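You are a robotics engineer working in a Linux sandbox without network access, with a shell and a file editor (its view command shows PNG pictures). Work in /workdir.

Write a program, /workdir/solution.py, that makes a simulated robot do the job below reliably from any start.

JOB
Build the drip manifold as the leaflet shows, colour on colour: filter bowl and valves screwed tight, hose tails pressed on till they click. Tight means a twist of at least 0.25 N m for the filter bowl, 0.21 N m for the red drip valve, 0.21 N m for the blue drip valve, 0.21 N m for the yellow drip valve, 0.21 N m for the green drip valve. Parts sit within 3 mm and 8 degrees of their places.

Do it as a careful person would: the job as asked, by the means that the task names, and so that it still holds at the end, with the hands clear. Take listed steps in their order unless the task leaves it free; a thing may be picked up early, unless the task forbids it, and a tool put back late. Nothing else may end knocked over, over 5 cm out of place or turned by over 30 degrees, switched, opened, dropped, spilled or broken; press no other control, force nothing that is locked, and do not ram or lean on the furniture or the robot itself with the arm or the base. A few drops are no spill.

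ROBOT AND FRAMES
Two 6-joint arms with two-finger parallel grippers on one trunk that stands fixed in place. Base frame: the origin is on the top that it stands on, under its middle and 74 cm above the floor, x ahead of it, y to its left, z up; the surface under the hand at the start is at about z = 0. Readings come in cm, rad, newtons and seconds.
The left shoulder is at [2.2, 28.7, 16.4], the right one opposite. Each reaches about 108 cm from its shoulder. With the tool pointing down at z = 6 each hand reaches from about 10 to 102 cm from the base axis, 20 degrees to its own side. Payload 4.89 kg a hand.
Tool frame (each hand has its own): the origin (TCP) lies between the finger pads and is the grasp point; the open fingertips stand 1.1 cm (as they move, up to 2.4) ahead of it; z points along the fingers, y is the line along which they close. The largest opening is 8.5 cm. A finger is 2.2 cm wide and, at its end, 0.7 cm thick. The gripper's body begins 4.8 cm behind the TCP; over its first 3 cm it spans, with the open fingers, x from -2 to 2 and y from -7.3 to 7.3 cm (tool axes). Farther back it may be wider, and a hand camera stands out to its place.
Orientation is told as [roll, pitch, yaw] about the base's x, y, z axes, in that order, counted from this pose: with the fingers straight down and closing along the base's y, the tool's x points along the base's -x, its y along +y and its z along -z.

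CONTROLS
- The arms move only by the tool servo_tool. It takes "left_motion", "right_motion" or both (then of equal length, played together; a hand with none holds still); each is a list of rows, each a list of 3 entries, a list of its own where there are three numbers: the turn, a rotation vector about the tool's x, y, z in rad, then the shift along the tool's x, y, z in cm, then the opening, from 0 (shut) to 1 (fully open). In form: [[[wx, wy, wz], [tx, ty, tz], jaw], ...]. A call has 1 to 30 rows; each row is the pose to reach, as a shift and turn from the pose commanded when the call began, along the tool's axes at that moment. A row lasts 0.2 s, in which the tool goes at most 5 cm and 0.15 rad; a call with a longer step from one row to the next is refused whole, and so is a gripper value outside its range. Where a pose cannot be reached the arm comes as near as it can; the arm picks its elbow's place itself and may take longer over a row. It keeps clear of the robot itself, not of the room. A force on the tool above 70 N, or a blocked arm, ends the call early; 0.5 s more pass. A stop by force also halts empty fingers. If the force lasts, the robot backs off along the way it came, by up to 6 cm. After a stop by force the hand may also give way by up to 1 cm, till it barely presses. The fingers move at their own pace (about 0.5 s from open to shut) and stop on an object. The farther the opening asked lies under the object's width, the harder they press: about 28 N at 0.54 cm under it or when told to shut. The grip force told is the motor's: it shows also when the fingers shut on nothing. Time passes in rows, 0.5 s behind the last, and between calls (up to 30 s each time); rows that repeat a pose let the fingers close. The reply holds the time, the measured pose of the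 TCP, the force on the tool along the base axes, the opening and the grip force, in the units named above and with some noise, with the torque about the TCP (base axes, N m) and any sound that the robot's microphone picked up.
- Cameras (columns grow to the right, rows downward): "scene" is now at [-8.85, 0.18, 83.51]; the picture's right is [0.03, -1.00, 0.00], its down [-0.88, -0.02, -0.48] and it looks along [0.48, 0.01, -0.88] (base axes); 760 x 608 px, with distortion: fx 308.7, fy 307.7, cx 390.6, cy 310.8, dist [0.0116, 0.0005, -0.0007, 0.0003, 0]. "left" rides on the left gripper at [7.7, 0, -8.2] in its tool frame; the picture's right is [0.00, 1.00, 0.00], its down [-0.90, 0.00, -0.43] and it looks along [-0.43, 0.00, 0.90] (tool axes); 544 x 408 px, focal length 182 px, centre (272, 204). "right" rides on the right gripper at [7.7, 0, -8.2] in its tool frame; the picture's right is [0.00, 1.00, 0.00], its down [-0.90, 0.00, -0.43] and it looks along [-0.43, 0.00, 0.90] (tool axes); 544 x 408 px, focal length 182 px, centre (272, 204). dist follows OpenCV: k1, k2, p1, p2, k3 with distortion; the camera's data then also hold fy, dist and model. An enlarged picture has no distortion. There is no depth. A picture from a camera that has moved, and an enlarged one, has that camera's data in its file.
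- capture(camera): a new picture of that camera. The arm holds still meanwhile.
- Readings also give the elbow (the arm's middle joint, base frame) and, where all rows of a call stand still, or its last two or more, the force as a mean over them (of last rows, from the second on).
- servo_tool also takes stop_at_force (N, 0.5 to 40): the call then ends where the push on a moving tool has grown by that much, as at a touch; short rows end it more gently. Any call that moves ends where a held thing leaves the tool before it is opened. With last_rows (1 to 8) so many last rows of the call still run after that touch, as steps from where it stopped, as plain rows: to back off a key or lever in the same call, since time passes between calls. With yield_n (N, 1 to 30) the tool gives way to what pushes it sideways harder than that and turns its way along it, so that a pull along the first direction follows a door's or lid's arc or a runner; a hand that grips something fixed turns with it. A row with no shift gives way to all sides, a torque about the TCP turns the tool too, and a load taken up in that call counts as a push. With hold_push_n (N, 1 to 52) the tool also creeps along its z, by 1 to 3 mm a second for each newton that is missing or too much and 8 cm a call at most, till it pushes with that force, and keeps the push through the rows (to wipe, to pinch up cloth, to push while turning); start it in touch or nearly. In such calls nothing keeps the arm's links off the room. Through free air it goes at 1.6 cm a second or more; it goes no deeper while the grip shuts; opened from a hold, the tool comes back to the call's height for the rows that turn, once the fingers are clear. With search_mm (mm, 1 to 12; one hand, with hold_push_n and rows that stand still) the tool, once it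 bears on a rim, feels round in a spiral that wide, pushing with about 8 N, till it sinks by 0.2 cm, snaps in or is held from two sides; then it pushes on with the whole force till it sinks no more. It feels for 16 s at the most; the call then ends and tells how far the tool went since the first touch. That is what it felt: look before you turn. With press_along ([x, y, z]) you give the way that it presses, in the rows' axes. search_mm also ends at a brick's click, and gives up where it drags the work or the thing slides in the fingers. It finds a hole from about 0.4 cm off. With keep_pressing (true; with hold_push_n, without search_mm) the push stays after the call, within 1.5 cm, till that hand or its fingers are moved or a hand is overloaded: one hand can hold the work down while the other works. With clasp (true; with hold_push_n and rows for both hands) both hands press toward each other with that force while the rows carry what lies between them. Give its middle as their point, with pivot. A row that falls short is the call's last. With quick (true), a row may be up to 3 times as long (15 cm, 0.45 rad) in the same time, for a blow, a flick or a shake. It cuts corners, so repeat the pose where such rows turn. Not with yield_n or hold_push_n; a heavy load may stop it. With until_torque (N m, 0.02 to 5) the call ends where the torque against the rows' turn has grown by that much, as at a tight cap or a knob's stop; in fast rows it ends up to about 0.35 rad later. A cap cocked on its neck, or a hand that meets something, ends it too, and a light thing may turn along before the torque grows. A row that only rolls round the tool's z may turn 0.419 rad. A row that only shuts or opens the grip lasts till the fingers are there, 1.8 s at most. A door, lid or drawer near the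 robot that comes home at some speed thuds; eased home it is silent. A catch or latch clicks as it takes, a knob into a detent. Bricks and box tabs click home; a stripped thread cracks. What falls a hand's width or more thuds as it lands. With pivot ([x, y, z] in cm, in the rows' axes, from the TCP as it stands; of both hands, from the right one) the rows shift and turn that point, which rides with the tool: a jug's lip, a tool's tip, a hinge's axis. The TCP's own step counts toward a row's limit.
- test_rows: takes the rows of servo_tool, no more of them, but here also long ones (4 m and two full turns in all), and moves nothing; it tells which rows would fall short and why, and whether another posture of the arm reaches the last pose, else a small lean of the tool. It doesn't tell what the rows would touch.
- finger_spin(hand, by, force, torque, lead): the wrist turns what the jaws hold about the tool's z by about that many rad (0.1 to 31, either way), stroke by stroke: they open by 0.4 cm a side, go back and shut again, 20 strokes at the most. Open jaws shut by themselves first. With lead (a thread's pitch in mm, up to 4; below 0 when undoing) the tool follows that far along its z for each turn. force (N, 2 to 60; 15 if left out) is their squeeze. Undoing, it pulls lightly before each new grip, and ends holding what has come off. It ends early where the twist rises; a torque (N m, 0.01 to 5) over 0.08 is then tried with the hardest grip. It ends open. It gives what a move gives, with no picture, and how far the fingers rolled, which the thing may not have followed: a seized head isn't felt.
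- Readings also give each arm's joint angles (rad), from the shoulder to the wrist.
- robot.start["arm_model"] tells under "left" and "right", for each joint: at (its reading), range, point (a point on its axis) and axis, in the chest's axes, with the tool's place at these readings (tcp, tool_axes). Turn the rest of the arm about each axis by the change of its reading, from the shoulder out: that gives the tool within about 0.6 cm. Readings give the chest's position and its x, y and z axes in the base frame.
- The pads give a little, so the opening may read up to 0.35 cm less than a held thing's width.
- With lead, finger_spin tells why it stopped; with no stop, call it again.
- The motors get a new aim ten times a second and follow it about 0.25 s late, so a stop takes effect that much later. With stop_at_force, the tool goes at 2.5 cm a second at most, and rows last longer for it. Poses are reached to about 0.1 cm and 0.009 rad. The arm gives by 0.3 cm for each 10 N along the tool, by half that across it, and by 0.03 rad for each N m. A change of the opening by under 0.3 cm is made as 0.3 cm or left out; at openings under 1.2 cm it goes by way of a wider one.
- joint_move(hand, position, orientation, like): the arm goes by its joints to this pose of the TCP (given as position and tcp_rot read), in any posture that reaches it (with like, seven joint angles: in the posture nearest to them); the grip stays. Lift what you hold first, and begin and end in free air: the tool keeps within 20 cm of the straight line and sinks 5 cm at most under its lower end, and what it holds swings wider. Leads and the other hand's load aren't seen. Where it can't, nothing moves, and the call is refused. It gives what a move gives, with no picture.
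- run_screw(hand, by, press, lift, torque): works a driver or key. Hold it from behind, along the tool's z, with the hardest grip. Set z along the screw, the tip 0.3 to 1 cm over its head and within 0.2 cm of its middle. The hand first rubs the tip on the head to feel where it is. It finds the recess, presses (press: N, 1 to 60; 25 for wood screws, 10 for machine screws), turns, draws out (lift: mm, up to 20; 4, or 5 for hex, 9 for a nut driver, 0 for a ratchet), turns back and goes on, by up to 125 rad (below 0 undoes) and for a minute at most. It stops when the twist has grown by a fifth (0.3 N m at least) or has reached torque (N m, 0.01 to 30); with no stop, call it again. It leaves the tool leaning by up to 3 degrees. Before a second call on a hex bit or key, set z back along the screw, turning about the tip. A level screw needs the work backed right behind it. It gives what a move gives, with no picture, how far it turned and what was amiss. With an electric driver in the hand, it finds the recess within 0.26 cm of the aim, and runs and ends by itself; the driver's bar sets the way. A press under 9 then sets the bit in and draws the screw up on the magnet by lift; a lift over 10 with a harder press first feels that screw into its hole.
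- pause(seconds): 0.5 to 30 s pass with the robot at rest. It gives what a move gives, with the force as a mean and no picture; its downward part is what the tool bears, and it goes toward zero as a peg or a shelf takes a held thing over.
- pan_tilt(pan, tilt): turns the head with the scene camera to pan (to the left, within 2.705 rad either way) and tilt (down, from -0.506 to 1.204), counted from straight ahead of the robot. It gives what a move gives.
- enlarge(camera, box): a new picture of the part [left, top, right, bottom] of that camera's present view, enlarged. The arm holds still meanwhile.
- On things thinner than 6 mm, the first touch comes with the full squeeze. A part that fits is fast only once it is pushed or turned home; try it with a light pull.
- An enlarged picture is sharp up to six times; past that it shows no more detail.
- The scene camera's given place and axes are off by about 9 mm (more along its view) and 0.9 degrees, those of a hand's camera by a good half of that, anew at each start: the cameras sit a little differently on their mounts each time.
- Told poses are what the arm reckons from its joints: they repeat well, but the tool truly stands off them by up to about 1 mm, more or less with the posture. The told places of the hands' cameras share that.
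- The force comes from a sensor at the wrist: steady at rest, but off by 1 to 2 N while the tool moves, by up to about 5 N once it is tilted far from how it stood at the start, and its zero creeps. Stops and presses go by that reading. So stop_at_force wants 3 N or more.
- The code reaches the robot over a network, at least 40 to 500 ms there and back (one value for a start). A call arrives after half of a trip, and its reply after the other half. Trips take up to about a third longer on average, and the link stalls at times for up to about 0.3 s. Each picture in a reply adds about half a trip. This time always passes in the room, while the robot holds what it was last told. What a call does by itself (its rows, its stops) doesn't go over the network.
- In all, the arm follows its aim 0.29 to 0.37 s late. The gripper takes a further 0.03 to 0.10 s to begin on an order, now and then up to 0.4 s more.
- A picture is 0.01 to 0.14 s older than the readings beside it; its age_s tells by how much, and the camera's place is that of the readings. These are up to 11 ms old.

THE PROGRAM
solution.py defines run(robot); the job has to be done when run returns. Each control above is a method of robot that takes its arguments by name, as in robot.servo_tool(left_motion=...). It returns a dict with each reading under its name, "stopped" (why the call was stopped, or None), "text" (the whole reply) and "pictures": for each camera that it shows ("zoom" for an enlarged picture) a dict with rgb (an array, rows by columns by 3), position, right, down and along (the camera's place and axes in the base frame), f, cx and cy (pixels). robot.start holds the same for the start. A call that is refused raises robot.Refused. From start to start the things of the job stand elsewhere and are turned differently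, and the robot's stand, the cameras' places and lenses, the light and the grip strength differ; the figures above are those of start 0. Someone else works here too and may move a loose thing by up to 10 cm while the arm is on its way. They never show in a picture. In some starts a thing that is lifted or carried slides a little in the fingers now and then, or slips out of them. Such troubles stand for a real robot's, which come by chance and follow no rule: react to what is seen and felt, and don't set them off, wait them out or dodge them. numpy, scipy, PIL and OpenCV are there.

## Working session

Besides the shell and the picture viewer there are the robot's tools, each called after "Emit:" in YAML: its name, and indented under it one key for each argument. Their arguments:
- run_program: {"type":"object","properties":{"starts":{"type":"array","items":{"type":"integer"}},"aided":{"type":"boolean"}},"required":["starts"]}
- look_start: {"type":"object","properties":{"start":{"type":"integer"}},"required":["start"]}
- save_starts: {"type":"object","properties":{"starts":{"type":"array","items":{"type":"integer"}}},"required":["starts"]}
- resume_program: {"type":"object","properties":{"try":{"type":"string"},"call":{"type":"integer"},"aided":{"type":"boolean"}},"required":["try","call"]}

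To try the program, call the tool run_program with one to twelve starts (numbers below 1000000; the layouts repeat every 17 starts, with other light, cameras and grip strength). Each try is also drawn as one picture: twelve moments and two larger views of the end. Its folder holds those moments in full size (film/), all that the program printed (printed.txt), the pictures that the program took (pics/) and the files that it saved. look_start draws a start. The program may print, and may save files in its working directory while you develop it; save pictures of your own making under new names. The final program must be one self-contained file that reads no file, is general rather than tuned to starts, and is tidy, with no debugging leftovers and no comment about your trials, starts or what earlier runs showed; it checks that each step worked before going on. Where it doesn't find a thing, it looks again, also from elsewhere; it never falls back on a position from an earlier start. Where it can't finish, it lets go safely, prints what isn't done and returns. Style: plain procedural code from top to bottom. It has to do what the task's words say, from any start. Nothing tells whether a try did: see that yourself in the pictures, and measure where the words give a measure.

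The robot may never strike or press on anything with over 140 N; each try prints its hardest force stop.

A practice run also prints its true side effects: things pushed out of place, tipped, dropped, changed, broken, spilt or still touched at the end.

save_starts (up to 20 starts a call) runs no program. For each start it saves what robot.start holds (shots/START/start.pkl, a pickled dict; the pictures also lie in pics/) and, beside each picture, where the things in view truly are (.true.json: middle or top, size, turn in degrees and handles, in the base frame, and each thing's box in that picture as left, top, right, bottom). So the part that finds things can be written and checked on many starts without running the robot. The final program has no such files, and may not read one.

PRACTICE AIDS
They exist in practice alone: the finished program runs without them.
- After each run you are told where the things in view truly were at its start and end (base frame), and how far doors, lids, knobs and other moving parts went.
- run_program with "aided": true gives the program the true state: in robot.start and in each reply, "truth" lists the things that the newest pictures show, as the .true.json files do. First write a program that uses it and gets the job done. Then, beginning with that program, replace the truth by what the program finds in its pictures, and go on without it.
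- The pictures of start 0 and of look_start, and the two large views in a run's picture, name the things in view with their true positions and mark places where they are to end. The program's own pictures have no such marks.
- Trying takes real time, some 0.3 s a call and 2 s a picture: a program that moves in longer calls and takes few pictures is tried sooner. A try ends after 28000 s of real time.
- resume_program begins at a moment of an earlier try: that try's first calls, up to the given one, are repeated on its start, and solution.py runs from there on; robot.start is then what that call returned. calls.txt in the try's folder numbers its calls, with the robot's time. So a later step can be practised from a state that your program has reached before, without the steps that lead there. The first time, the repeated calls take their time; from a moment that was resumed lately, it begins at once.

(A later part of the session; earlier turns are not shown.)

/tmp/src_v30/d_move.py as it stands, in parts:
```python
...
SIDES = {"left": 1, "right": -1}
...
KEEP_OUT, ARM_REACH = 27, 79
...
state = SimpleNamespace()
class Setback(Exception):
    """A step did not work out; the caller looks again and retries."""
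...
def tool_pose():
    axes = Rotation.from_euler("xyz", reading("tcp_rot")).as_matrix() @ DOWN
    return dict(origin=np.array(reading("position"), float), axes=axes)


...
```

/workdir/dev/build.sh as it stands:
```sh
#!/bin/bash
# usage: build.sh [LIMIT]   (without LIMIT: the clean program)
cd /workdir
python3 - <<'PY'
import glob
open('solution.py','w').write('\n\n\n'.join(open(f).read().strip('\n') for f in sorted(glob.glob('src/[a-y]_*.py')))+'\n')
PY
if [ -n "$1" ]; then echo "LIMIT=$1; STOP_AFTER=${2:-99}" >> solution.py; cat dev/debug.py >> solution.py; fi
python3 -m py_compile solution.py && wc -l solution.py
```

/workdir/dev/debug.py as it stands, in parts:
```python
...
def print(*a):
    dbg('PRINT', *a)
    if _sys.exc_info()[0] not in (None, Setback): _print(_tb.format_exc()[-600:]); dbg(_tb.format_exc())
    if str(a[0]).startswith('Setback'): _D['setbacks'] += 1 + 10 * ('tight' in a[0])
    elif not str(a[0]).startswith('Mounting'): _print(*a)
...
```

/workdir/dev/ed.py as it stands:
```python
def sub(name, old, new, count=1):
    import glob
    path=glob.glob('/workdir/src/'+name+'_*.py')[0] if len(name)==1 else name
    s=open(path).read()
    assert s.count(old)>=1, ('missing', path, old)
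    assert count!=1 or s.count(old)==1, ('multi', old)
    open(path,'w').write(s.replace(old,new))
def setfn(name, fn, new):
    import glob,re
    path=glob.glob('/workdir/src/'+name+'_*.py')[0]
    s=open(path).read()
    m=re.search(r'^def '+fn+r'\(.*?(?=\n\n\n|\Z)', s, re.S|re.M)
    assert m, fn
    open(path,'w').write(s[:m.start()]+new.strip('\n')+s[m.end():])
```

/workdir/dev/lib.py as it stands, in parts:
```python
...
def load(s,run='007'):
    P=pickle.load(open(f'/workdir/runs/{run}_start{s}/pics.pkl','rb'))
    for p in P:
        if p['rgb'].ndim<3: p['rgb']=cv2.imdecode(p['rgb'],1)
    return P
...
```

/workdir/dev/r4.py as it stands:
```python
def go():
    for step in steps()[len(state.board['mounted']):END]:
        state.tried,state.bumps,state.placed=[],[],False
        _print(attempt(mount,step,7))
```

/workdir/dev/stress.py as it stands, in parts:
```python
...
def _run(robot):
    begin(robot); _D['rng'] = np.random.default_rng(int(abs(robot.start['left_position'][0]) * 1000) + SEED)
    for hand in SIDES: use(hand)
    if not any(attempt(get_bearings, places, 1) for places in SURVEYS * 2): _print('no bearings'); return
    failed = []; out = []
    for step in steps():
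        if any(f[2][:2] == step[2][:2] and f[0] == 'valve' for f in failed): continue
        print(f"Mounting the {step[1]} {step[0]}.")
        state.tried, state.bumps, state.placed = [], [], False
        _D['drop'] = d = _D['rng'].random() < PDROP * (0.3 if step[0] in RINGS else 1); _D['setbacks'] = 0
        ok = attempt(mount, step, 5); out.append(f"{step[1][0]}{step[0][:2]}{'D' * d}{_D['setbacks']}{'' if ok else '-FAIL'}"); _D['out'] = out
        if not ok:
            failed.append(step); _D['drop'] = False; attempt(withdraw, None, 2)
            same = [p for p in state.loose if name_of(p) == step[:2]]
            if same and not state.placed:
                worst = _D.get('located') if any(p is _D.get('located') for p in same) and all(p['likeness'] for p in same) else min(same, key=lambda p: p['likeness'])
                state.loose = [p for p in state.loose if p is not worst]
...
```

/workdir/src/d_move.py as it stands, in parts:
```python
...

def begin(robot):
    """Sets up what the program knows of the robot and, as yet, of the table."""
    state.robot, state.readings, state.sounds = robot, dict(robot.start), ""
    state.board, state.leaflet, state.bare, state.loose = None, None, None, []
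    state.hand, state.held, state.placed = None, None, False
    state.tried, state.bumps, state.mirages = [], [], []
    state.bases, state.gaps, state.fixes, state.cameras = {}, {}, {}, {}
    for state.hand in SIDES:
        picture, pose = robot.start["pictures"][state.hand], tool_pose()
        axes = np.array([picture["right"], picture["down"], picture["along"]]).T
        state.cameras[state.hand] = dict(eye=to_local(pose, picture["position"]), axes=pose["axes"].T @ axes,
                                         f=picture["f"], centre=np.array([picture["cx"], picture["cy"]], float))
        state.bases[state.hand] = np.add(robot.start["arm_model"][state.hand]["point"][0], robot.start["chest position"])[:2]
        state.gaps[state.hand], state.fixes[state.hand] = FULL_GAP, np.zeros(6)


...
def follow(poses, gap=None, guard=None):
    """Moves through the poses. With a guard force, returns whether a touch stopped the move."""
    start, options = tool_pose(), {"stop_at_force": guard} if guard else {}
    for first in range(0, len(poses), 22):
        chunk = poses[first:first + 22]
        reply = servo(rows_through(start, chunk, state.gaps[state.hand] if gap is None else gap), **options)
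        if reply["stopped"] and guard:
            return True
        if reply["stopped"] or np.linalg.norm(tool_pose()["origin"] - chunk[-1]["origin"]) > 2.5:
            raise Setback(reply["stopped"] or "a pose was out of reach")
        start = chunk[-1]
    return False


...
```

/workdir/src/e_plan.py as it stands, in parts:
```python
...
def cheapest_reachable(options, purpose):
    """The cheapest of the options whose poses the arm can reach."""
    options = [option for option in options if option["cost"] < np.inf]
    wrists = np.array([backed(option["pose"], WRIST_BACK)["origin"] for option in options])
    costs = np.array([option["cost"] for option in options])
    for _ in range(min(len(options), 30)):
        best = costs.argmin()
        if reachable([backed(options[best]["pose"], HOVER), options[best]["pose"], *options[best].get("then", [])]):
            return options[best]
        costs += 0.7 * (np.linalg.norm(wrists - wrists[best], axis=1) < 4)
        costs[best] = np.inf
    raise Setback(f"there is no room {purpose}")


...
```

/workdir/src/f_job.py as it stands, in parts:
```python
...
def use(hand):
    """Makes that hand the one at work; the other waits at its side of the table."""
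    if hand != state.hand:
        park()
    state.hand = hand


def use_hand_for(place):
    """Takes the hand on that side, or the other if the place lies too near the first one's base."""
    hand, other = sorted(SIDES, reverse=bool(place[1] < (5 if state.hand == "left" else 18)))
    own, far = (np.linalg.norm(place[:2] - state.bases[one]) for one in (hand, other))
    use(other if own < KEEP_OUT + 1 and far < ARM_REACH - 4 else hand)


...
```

```bash
cd /workdir; python3 - <<'E'
import sys; sys.path.insert(0,'dev')
from ed import *
setfn('f','use_hand_for','''def use_hand_for(place):
    """Takes the hand on that side, or the other if the first has found no room for the part in hand."""
    hand, other = sorted(SIDES, reverse=bool(place[1] < (5 if state.hand == "left" else 18)))
    in_reach = np.linalg.norm(place[:2] - state.bases[other]) < ARM_REACH - 4
    use(other if in_reach and state.cramped.count(hand) > state.cramped.count(other) else hand)
'''.replace('for the part in hand','for this part'))
sub('f','state.tried, state.bumps, state.placed = [], [], False','state.tried, state.bumps, state.cramped, state.placed = [], [], [], False')
sub('d','state.tried, state.bumps, state.mirages = [], [], []','state.tried, state.bumps, state.cramped, state.mirages = [], [], [], []')
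sub('d','''        if reply["stopped"] or np.linalg.norm(tool_pose()["origin"] - chunk[-1]["origin"]) > 2.5:
            raise Setback(reply["stopped"] or "a pose was out of reach")
''','''        if reply["stopped"]:
            raise Setback(reply["stopped"])
        if np.linalg.norm(tool_pose()["origin"] - chunk[-1]["origin"]) > 2.5:
            raise no_room("for the arm")
''')
sub('d','''def begin(robot):''','''def no_room(purpose):
    """The setback of a hand that cannot get where it should."""
    state.cramped.append(state.hand)
    return Setback(f"there is no room {purpose}")


def begin(robot):''')
sub('e','raise Setback(f"there is no room {purpose}")','raise no_room(purpose)')
E
sed -i 's/state.tried, state.bumps, state.placed = \[\], \[\], False/state.tried, state.bumps, state.cramped, state.placed = [], [], [], False/' dev/stress.py
sed -i 's/state.tried,state.bumps,state.placed=\[\],\[\],False/state.tried,state.bumps,state.cramped,state.placed=[],[],[],False/' dev/r4.py
dev/build.sh 3400; cat shots/2/pics/*scene*.true.json | head -40; ls shots/2/pics
```

```text
1773 solution.py
{"time_s": 0.0, "things": [{"name": "manifold board", "centre": [32.3, 2.0, 4.0], "size": [27.0, 16.0, 7.9], "yaw": -90.0, "tilt": 0, "foot_top_z": [0.0, 7.9], "box": [326, 292, 450, 372]}, {"name": "filter seal", "centre": [44.8, 23.5, 1.9], "size": [5.6, 5.6, 0.4], "yaw": -90.0, "tilt": 0, "foot_top_z": [1.7, 2.1], "box": [293, 271, 316, 291]}, {"name": "filter screen", "centre": [49.0, 34.0, 3.7], "size": [2.8, 2.8, 5.6], "yaw": 70.0, "tilt": 0, "foot_top_z": [0.9, 6.5], "box": [255, 249, 272, 271]}, {"name": "valve washer", "centre": [36.8, 31.0, 1.9], "size": [3.3, 3.3, 0.4], "yaw": -90.0, "tilt": 0, "foot_top_z": [1.7, 2.1], "box": [260, 301, 275, 314]}, {"name": "valve washer",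 "centre": [36.8, 23.5, 1.9], "size": [3.3, 3.3, 0.4], "yaw": -90.0, "tilt": 0, "foot_top_z": [1.7, 2.1], "box": [292, 303, 307, 316]}, {"name": "valve washer", "centre": [29.8, 31.0, 1.9], "size": [3.3, 3.3, 0.4], "yaw": -90.0, "tilt": 0, "foot_top_z": [1.7, 2.1], "box": [253, 328, 268, 342]}, {"name": "valve washer", "centre": [29.8, 23.5, 1.9], "size": [3.3, 3.3, 0.4], "yaw": -90.0, "tilt": 0, "foot_top_z": [1.7, 2.1], "box": [286, 329, 301, 343]}, {"name": "filter bowl", "centre": [40.6, 47.1, 4.0], "size": [5.5, 5.5, 6.8], "yaw": 179.0, "tilt": 15, "foot_top_z": [0.0, 8.0], "box": [181, 269, 219, 303]}, {"name": "red drip valve", "centre": [44.2, -29.9, 3.8], "size": [3.2, 3.4, 5.8], "yaw": 12.0, "tilt": 0, "foot_top_z": [0.9, 6.7], "box": [519, 283, 539, 304]}, {"name": "red hose tail", "centre": [27.9, -24.9, 3.4], "size": [2.9, 2.9, 5.0], "yaw": 21.0, "tilt": 0, "foot_top_z": [0.9, 5.9], "box": [504, 348, 520, 365]}, {"name": "blue drip valve", "centre": [47.6, 3.2, 2.9], "size": [3.2, 3.4, 5.8], "yaw": -104.0, "tilt": 0, "foot_top_z": [0.0, 5.8], "box": [382, 264, 395, 286]}, {"name": "blue hose tail", "centre": [30.5, -40.2, 3.4], "size": [2.9, 2.9, 5.0], "yaw": -62.0, "tilt": 0, "foot_top_z": [0.9, 5.9], "box": [572, 342, 591, 359]}, {"name": "yellow drip valve", "centre": [48.1, -37.4, 3.8], "size": [3.2, 3.4, 5.8], "yaw": 40.0, "tilt": 0, "foot_top_z": [0.9, 6.7], "box": [548, 271, 567, 292]}, {"name": "yellow hose tail", "centre": [42.9, -24.5, 3.4], "size": [2.9, 2.9, 5.0], "yaw": 151.0, "tilt": 0, "foot_top_z": [0.9, 5.9], "box": [498, 288, 512, 307]}, {"name": "green drip valve", "centre": [39.4, -41.3, 3.8], "size": [3.2, 3.4, 5.8], "yaw": -30.0, "tilt": 0, "foot_top_z": [0.9, 6.7], "box": [570, 303, 592, 325]}, {"name": "green hose tail", "centre": [41.8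, -34.9, 3.4], "size": [2.9, 2.9, 5.0], "yaw": -87.0, "tilt": 0, "foot_top_z": [0.9, 5.9], "box": [542, 295, 558, 313]}]}000_left.json
000_left.png
000_left.true.json
000_right.json
000_right.png
000_right.true.json
000_scene.json
000_scene.png
000_scene.true.json
```

Emit:
save_starts:
  starts: [153,154,155,156,157,158,159,160,161,162,163,164,165,166,167,168,169,170,171,172]

```text
shots/153: start.pkl, pics/000_scene.true.json, pics/000_right.true.json, pics/000_left.true.json
shots/154: start.pkl, pics/000_scene.true.json, pics/000_right.true.json, pics/000_left.true.json
shots/155: start.pkl, pics/000_scene.true.json, pics/000_right.true.json, pics/000_left.true.json
shots/156: start.pkl, pics/000_scene.true.json, pics/000_right.true.json, pics/000_left.true.json
shots/157: start.pkl, pics/000_scene.true.json, pics/000_right.true.json, pics/000_left.true.json
shots/158: start.pkl, pics/000_scene.true.json, pics/000_right.true.json, pics/000_left.true.json
shots/159: start.pkl, pics/000_scene.true.json, pics/000_right.true.json, pics/000_left.true.json
shots/160: start.pkl, pics/000_scene.true.json, pics/000_right.true.json, pics/000_left.true.json
shots/161: start.pkl, pics/000_scene.true.json, pics/000_right.true.json, pics/000_left.true.json
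shots/162: start.pkl, pics/000_scene.true.json, pics/000_right.true.json, pics/000_left.true.json
shots/163: start.pkl, pics/000_scene.true.json, pics/000_right.true.json, pics/000_left.true.json
shots/164: start.pkl, pics/000_scene.true.json, pics/000_right.true.json, pics/000_left.true.json
shots/165: start.pkl, pics/000_scene.true.json, pics/000_right.true.json, pics/000_left.true.json
shots/166: start.pkl, pics/000_scene.true.json, pics/000_right.true.json, pics/000_left.true.json
shots/167: start.pkl, pics/000_scene.true.json, pics/000_right.true.json, pics/000_left.true.json
shots/168: start.pkl, pics/000_scene.true.json, pics/000_right.true.json, pics/000_left.true.json
shots/169: start.pkl, pics/000_scene.true.json, pics/000_right.true.json, pics/000_left.true.json
shots/170: start.pkl, pics/000_scene.true.json, pics/000_right.true.json, pics/000_left.true.json
shots/171: start.pkl, pics/000_scene.true.json, pics/000_right.true.json, pics/000_left.true.json
shots/172: start.pkl, pics/000_scene.true.json, pics/000_right.true.json, pics/000_left.true.json
```

Emit:
save_starts:
  starts: [173,174,175,176,177,178,179,180,181,182,183,184,185,186,187,188,189,190,191,192]

```text
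shots/173: start.pkl, pics/000_scene.true.json, pics/000_right.true.json, pics/000_left.true.json
shots/174: start.pkl, pics/000_scene.true.json, pics/000_right.true.json, pics/000_left.true.json
shots/175: start.pkl, pics/000_scene.true.json, pics/000_right.true.json, pics/000_left.true.json
shots/176: start.pkl, pics/000_scene.true.json, pics/000_right.true.json, pics/000_left.true.json
shots/177: start.pkl, pics/000_scene.true.json, pics/000_right.true.json, pics/000_left.true.json
shots/178: start.pkl, pics/000_scene.true.json, pics/000_right.true.json, pics/000_left.true.json
shots/179: start.pkl, pics/000_scene.true.json, pics/000_right.true.json, pics/000_left.true.json
shots/180: start.pkl, pics/000_scene.true.json, pics/000_right.true.json, pics/000_left.true.json
shots/181: start.pkl, pics/000_scene.true.json, pics/000_right.true.json, pics/000_left.true.json
shots/182: start.pkl, pics/000_scene.true.json, pics/000_right.true.json, pics/000_left.true.json
shots/183: start.pkl, pics/000_scene.true.json, pics/000_right.true.json, pics/000_left.true.json
shots/184: start.pkl, pics/000_scene.true.json, pics/000_right.true.json, pics/000_left.true.json
shots/185: start.pkl, pics/000_scene.true.json, pics/000_right.true.json, pics/000_left.true.json
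shots/186: start.pkl, pics/000_scene.true.json, pics/000_right.true.json, pics/000_left.true.json
shots/187: start.pkl, pics/000_scene.true.json, pics/000_right.true.json, pics/000_left.true.json
shots/188: start.pkl, pics/000_scene.true.json, pics/000_right.true.json, pics/000_left.true.json
shots/189: start.pkl, pics/000_scene.true.json, pics/000_right.true.json, pics/000_left.true.json
shots/190: start.pkl, pics/000_scene.true.json, pics/000_right.true.json, pics/000_left.true.json
shots/191: start.pkl, pics/000_scene.true.json, pics/000_right.true.json, pics/000_left.true.json
shots/192: start.pkl, pics/000_scene.true.json, pics/000_right.true.json, pics/000_left.true.json
```

Emit:
save_starts:
  starts: [193,194,195,196,197,198,199,200,201,202,203,204,205,206,207,208,209,210,211,212]

```text
shots/193: start.pkl, pics/000_scene.true.json, pics/000_right.true.json, pics/000_left.true.json
shots/194: start.pkl, pics/000_scene.true.json, pics/000_right.true.json, pics/000_left.true.json
shots/195: start.pkl, pics/000_scene.true.json, pics/000_right.true.json, pics/000_left.true.json
shots/196: start.pkl, pics/000_scene.true.json, pics/000_right.true.json, pics/000_left.true.json
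shots/197: start.pkl, pics/000_scene.true.json, pics/000_right.true.json, pics/000_left.true.json
shots/198: start.pkl, pics/000_scene.true.json, pics/000_right.true.json, pics/000_left.true.json
shots/199: start.pkl, pics/000_scene.true.json, pics/000_right.true.json, pics/000_left.true.json
shots/200: start.pkl, pics/000_scene.true.json, pics/000_right.true.json, pics/000_left.true.json
shots/201: start.pkl, pics/000_scene.true.json, pics/000_right.true.json, pics/000_left.true.json
shots/202: start.pkl, pics/000_scene.true.json, pics/000_right.true.json, pics/000_left.true.json
shots/203: start.pkl, pics/000_scene.true.json, pics/000_right.true.json, pics/000_left.true.json
shots/204: start.pkl, pics/000_scene.true.json, pics/000_right.true.json, pics/000_left.true.json
shots/205: start.pkl, pics/000_scene.true.json, pics/000_right.true.json, pics/000_left.true.json
shots/206: start.pkl, pics/000_scene.true.json, pics/000_right.true.json, pics/000_left.true.json
shots/207: start.pkl, pics/000_scene.true.json, pics/000_right.true.json, pics/000_left.true.json
shots/208: start.pkl, pics/000_scene.true.json, pics/000_right.true.json, pics/000_left.true.json
shots/209: start.pkl, pics/000_scene.true.json, pics/000_right.true.json, pics/000_left.true.json
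shots/210: start.pkl, pics/000_scene.true.json, pics/000_right.true.json, pics/000_left.true.json
shots/211: start.pkl, pics/000_scene.true.json, pics/000_right.true.json, pics/000_left.true.json
shots/212: start.pkl, pics/000_scene.true.json, pics/000_right.true.json, pics/000_left.true.json
```

```bash
cd /workdir; python3 - <<'E'
import json,glob,numpy as np,pickle
def T(s):
    d={}
    for f in glob.glob(f'shots/{s}/pics/*.true.json'):
        for t in json.load(open(f))['things']:
            if 'washer' not in t['name']: d[t['name']]=t
    return d
mx=0
for s in range(153,213):
    a,b=T(s),T(s%17)
    e=max(np.linalg.norm(np.subtract(a[n]['centre'],b[n]['centre'])) for n in a if n in b and 'centre' in a[n])
    mx=max(mx,e)
print('max diff',mx)
for s in range(17):
    a=T(s); st=pickle.load(open(f'shots/{s}/start.pkl','rb'))
    B={h:np.add(st['arm_model'][h]['point'][0],st['chest position'])[:2] for h in('left','right')}
    out=[]
    for n,t in a.items():
        if any(k in n for k in('drip','tail','bowl','screen')):
            d=min(np.linalg.norm(t['centre'][:2]-b) for b in B.values())
            if d<34: out.append(f"{n.split()[0][0]}{n.split()[-1][:2]} {d:.0f} t{t['tilt']}")
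    print(s,B['left'].round(1),B['right'].round(1),out)
E
```

```text
max diff 0.10000000000000142
0 [ 6. 42.] [  6. -42.] ['fbo 28 t0', 'bta 33 t90', 'yva 31 t0', 'yta 33 t0']
1 [ 6. 42.] [  6. -42.] ['gta 33 t0']
2 [ 6. 42.] [  6. -42.] ['rta 28 t0', 'bta 25 t0', 'gva 33 t0']
3 [ 6. 42.] [  6. -42.] ['fbo 32 t0', 'bta 32 t0']
4 [ 6. 42.] [  6. -42.] ['rva 32 t0', 'rta 27 t0', 'bta 33 t0']
5 [ 6. 42.] [  6. -42.] ['fsc 32 t0', 'rva 32 t0', 'gta 28 t86']
6 [ 6. 42.] [  6. -42.] ['bta 29 t87']
7 [ 6. 42.] [  6. -42.] ['fbo 32 t0', 'yva 25 t0', 'gva 33 t0', 'gta 33 t0']
8 [ 6. 42.] [  6. -42.] ['fbo 30 t0', 'gta 30 t90']
9 [ 6. 42.] [  6. -42.] ['fsc 25 t0', 'bta 28 t0', 'gva 30 t0']
10 [ 6. 42.] [  6. -42.] ['fsc 33 t0', 'bta 28 t0']
11 [ 6. 42.] [  6. -42.] ['rva 28 t0', 'rta 29 t0', 'yta 33 t0']
12 [ 6. 42.] [  6. -42.] ['rva 30 t0', 'bta 26 t0', 'gva 32 t0']
13 [ 6. 42.] [  6. -42.] ['fsc 26 t0', 'bta 32 t90', 'gta 28 t0']
14 [ 6. 42.] [  6. -42.] ['gva 29 t0']
15 [ 6. 42.] [  6. -42.] ['fbo 34 t0', 'gta 27 t0']
16 [ 6. 42.] [  6. -42.] ['gta 28 t0']
```

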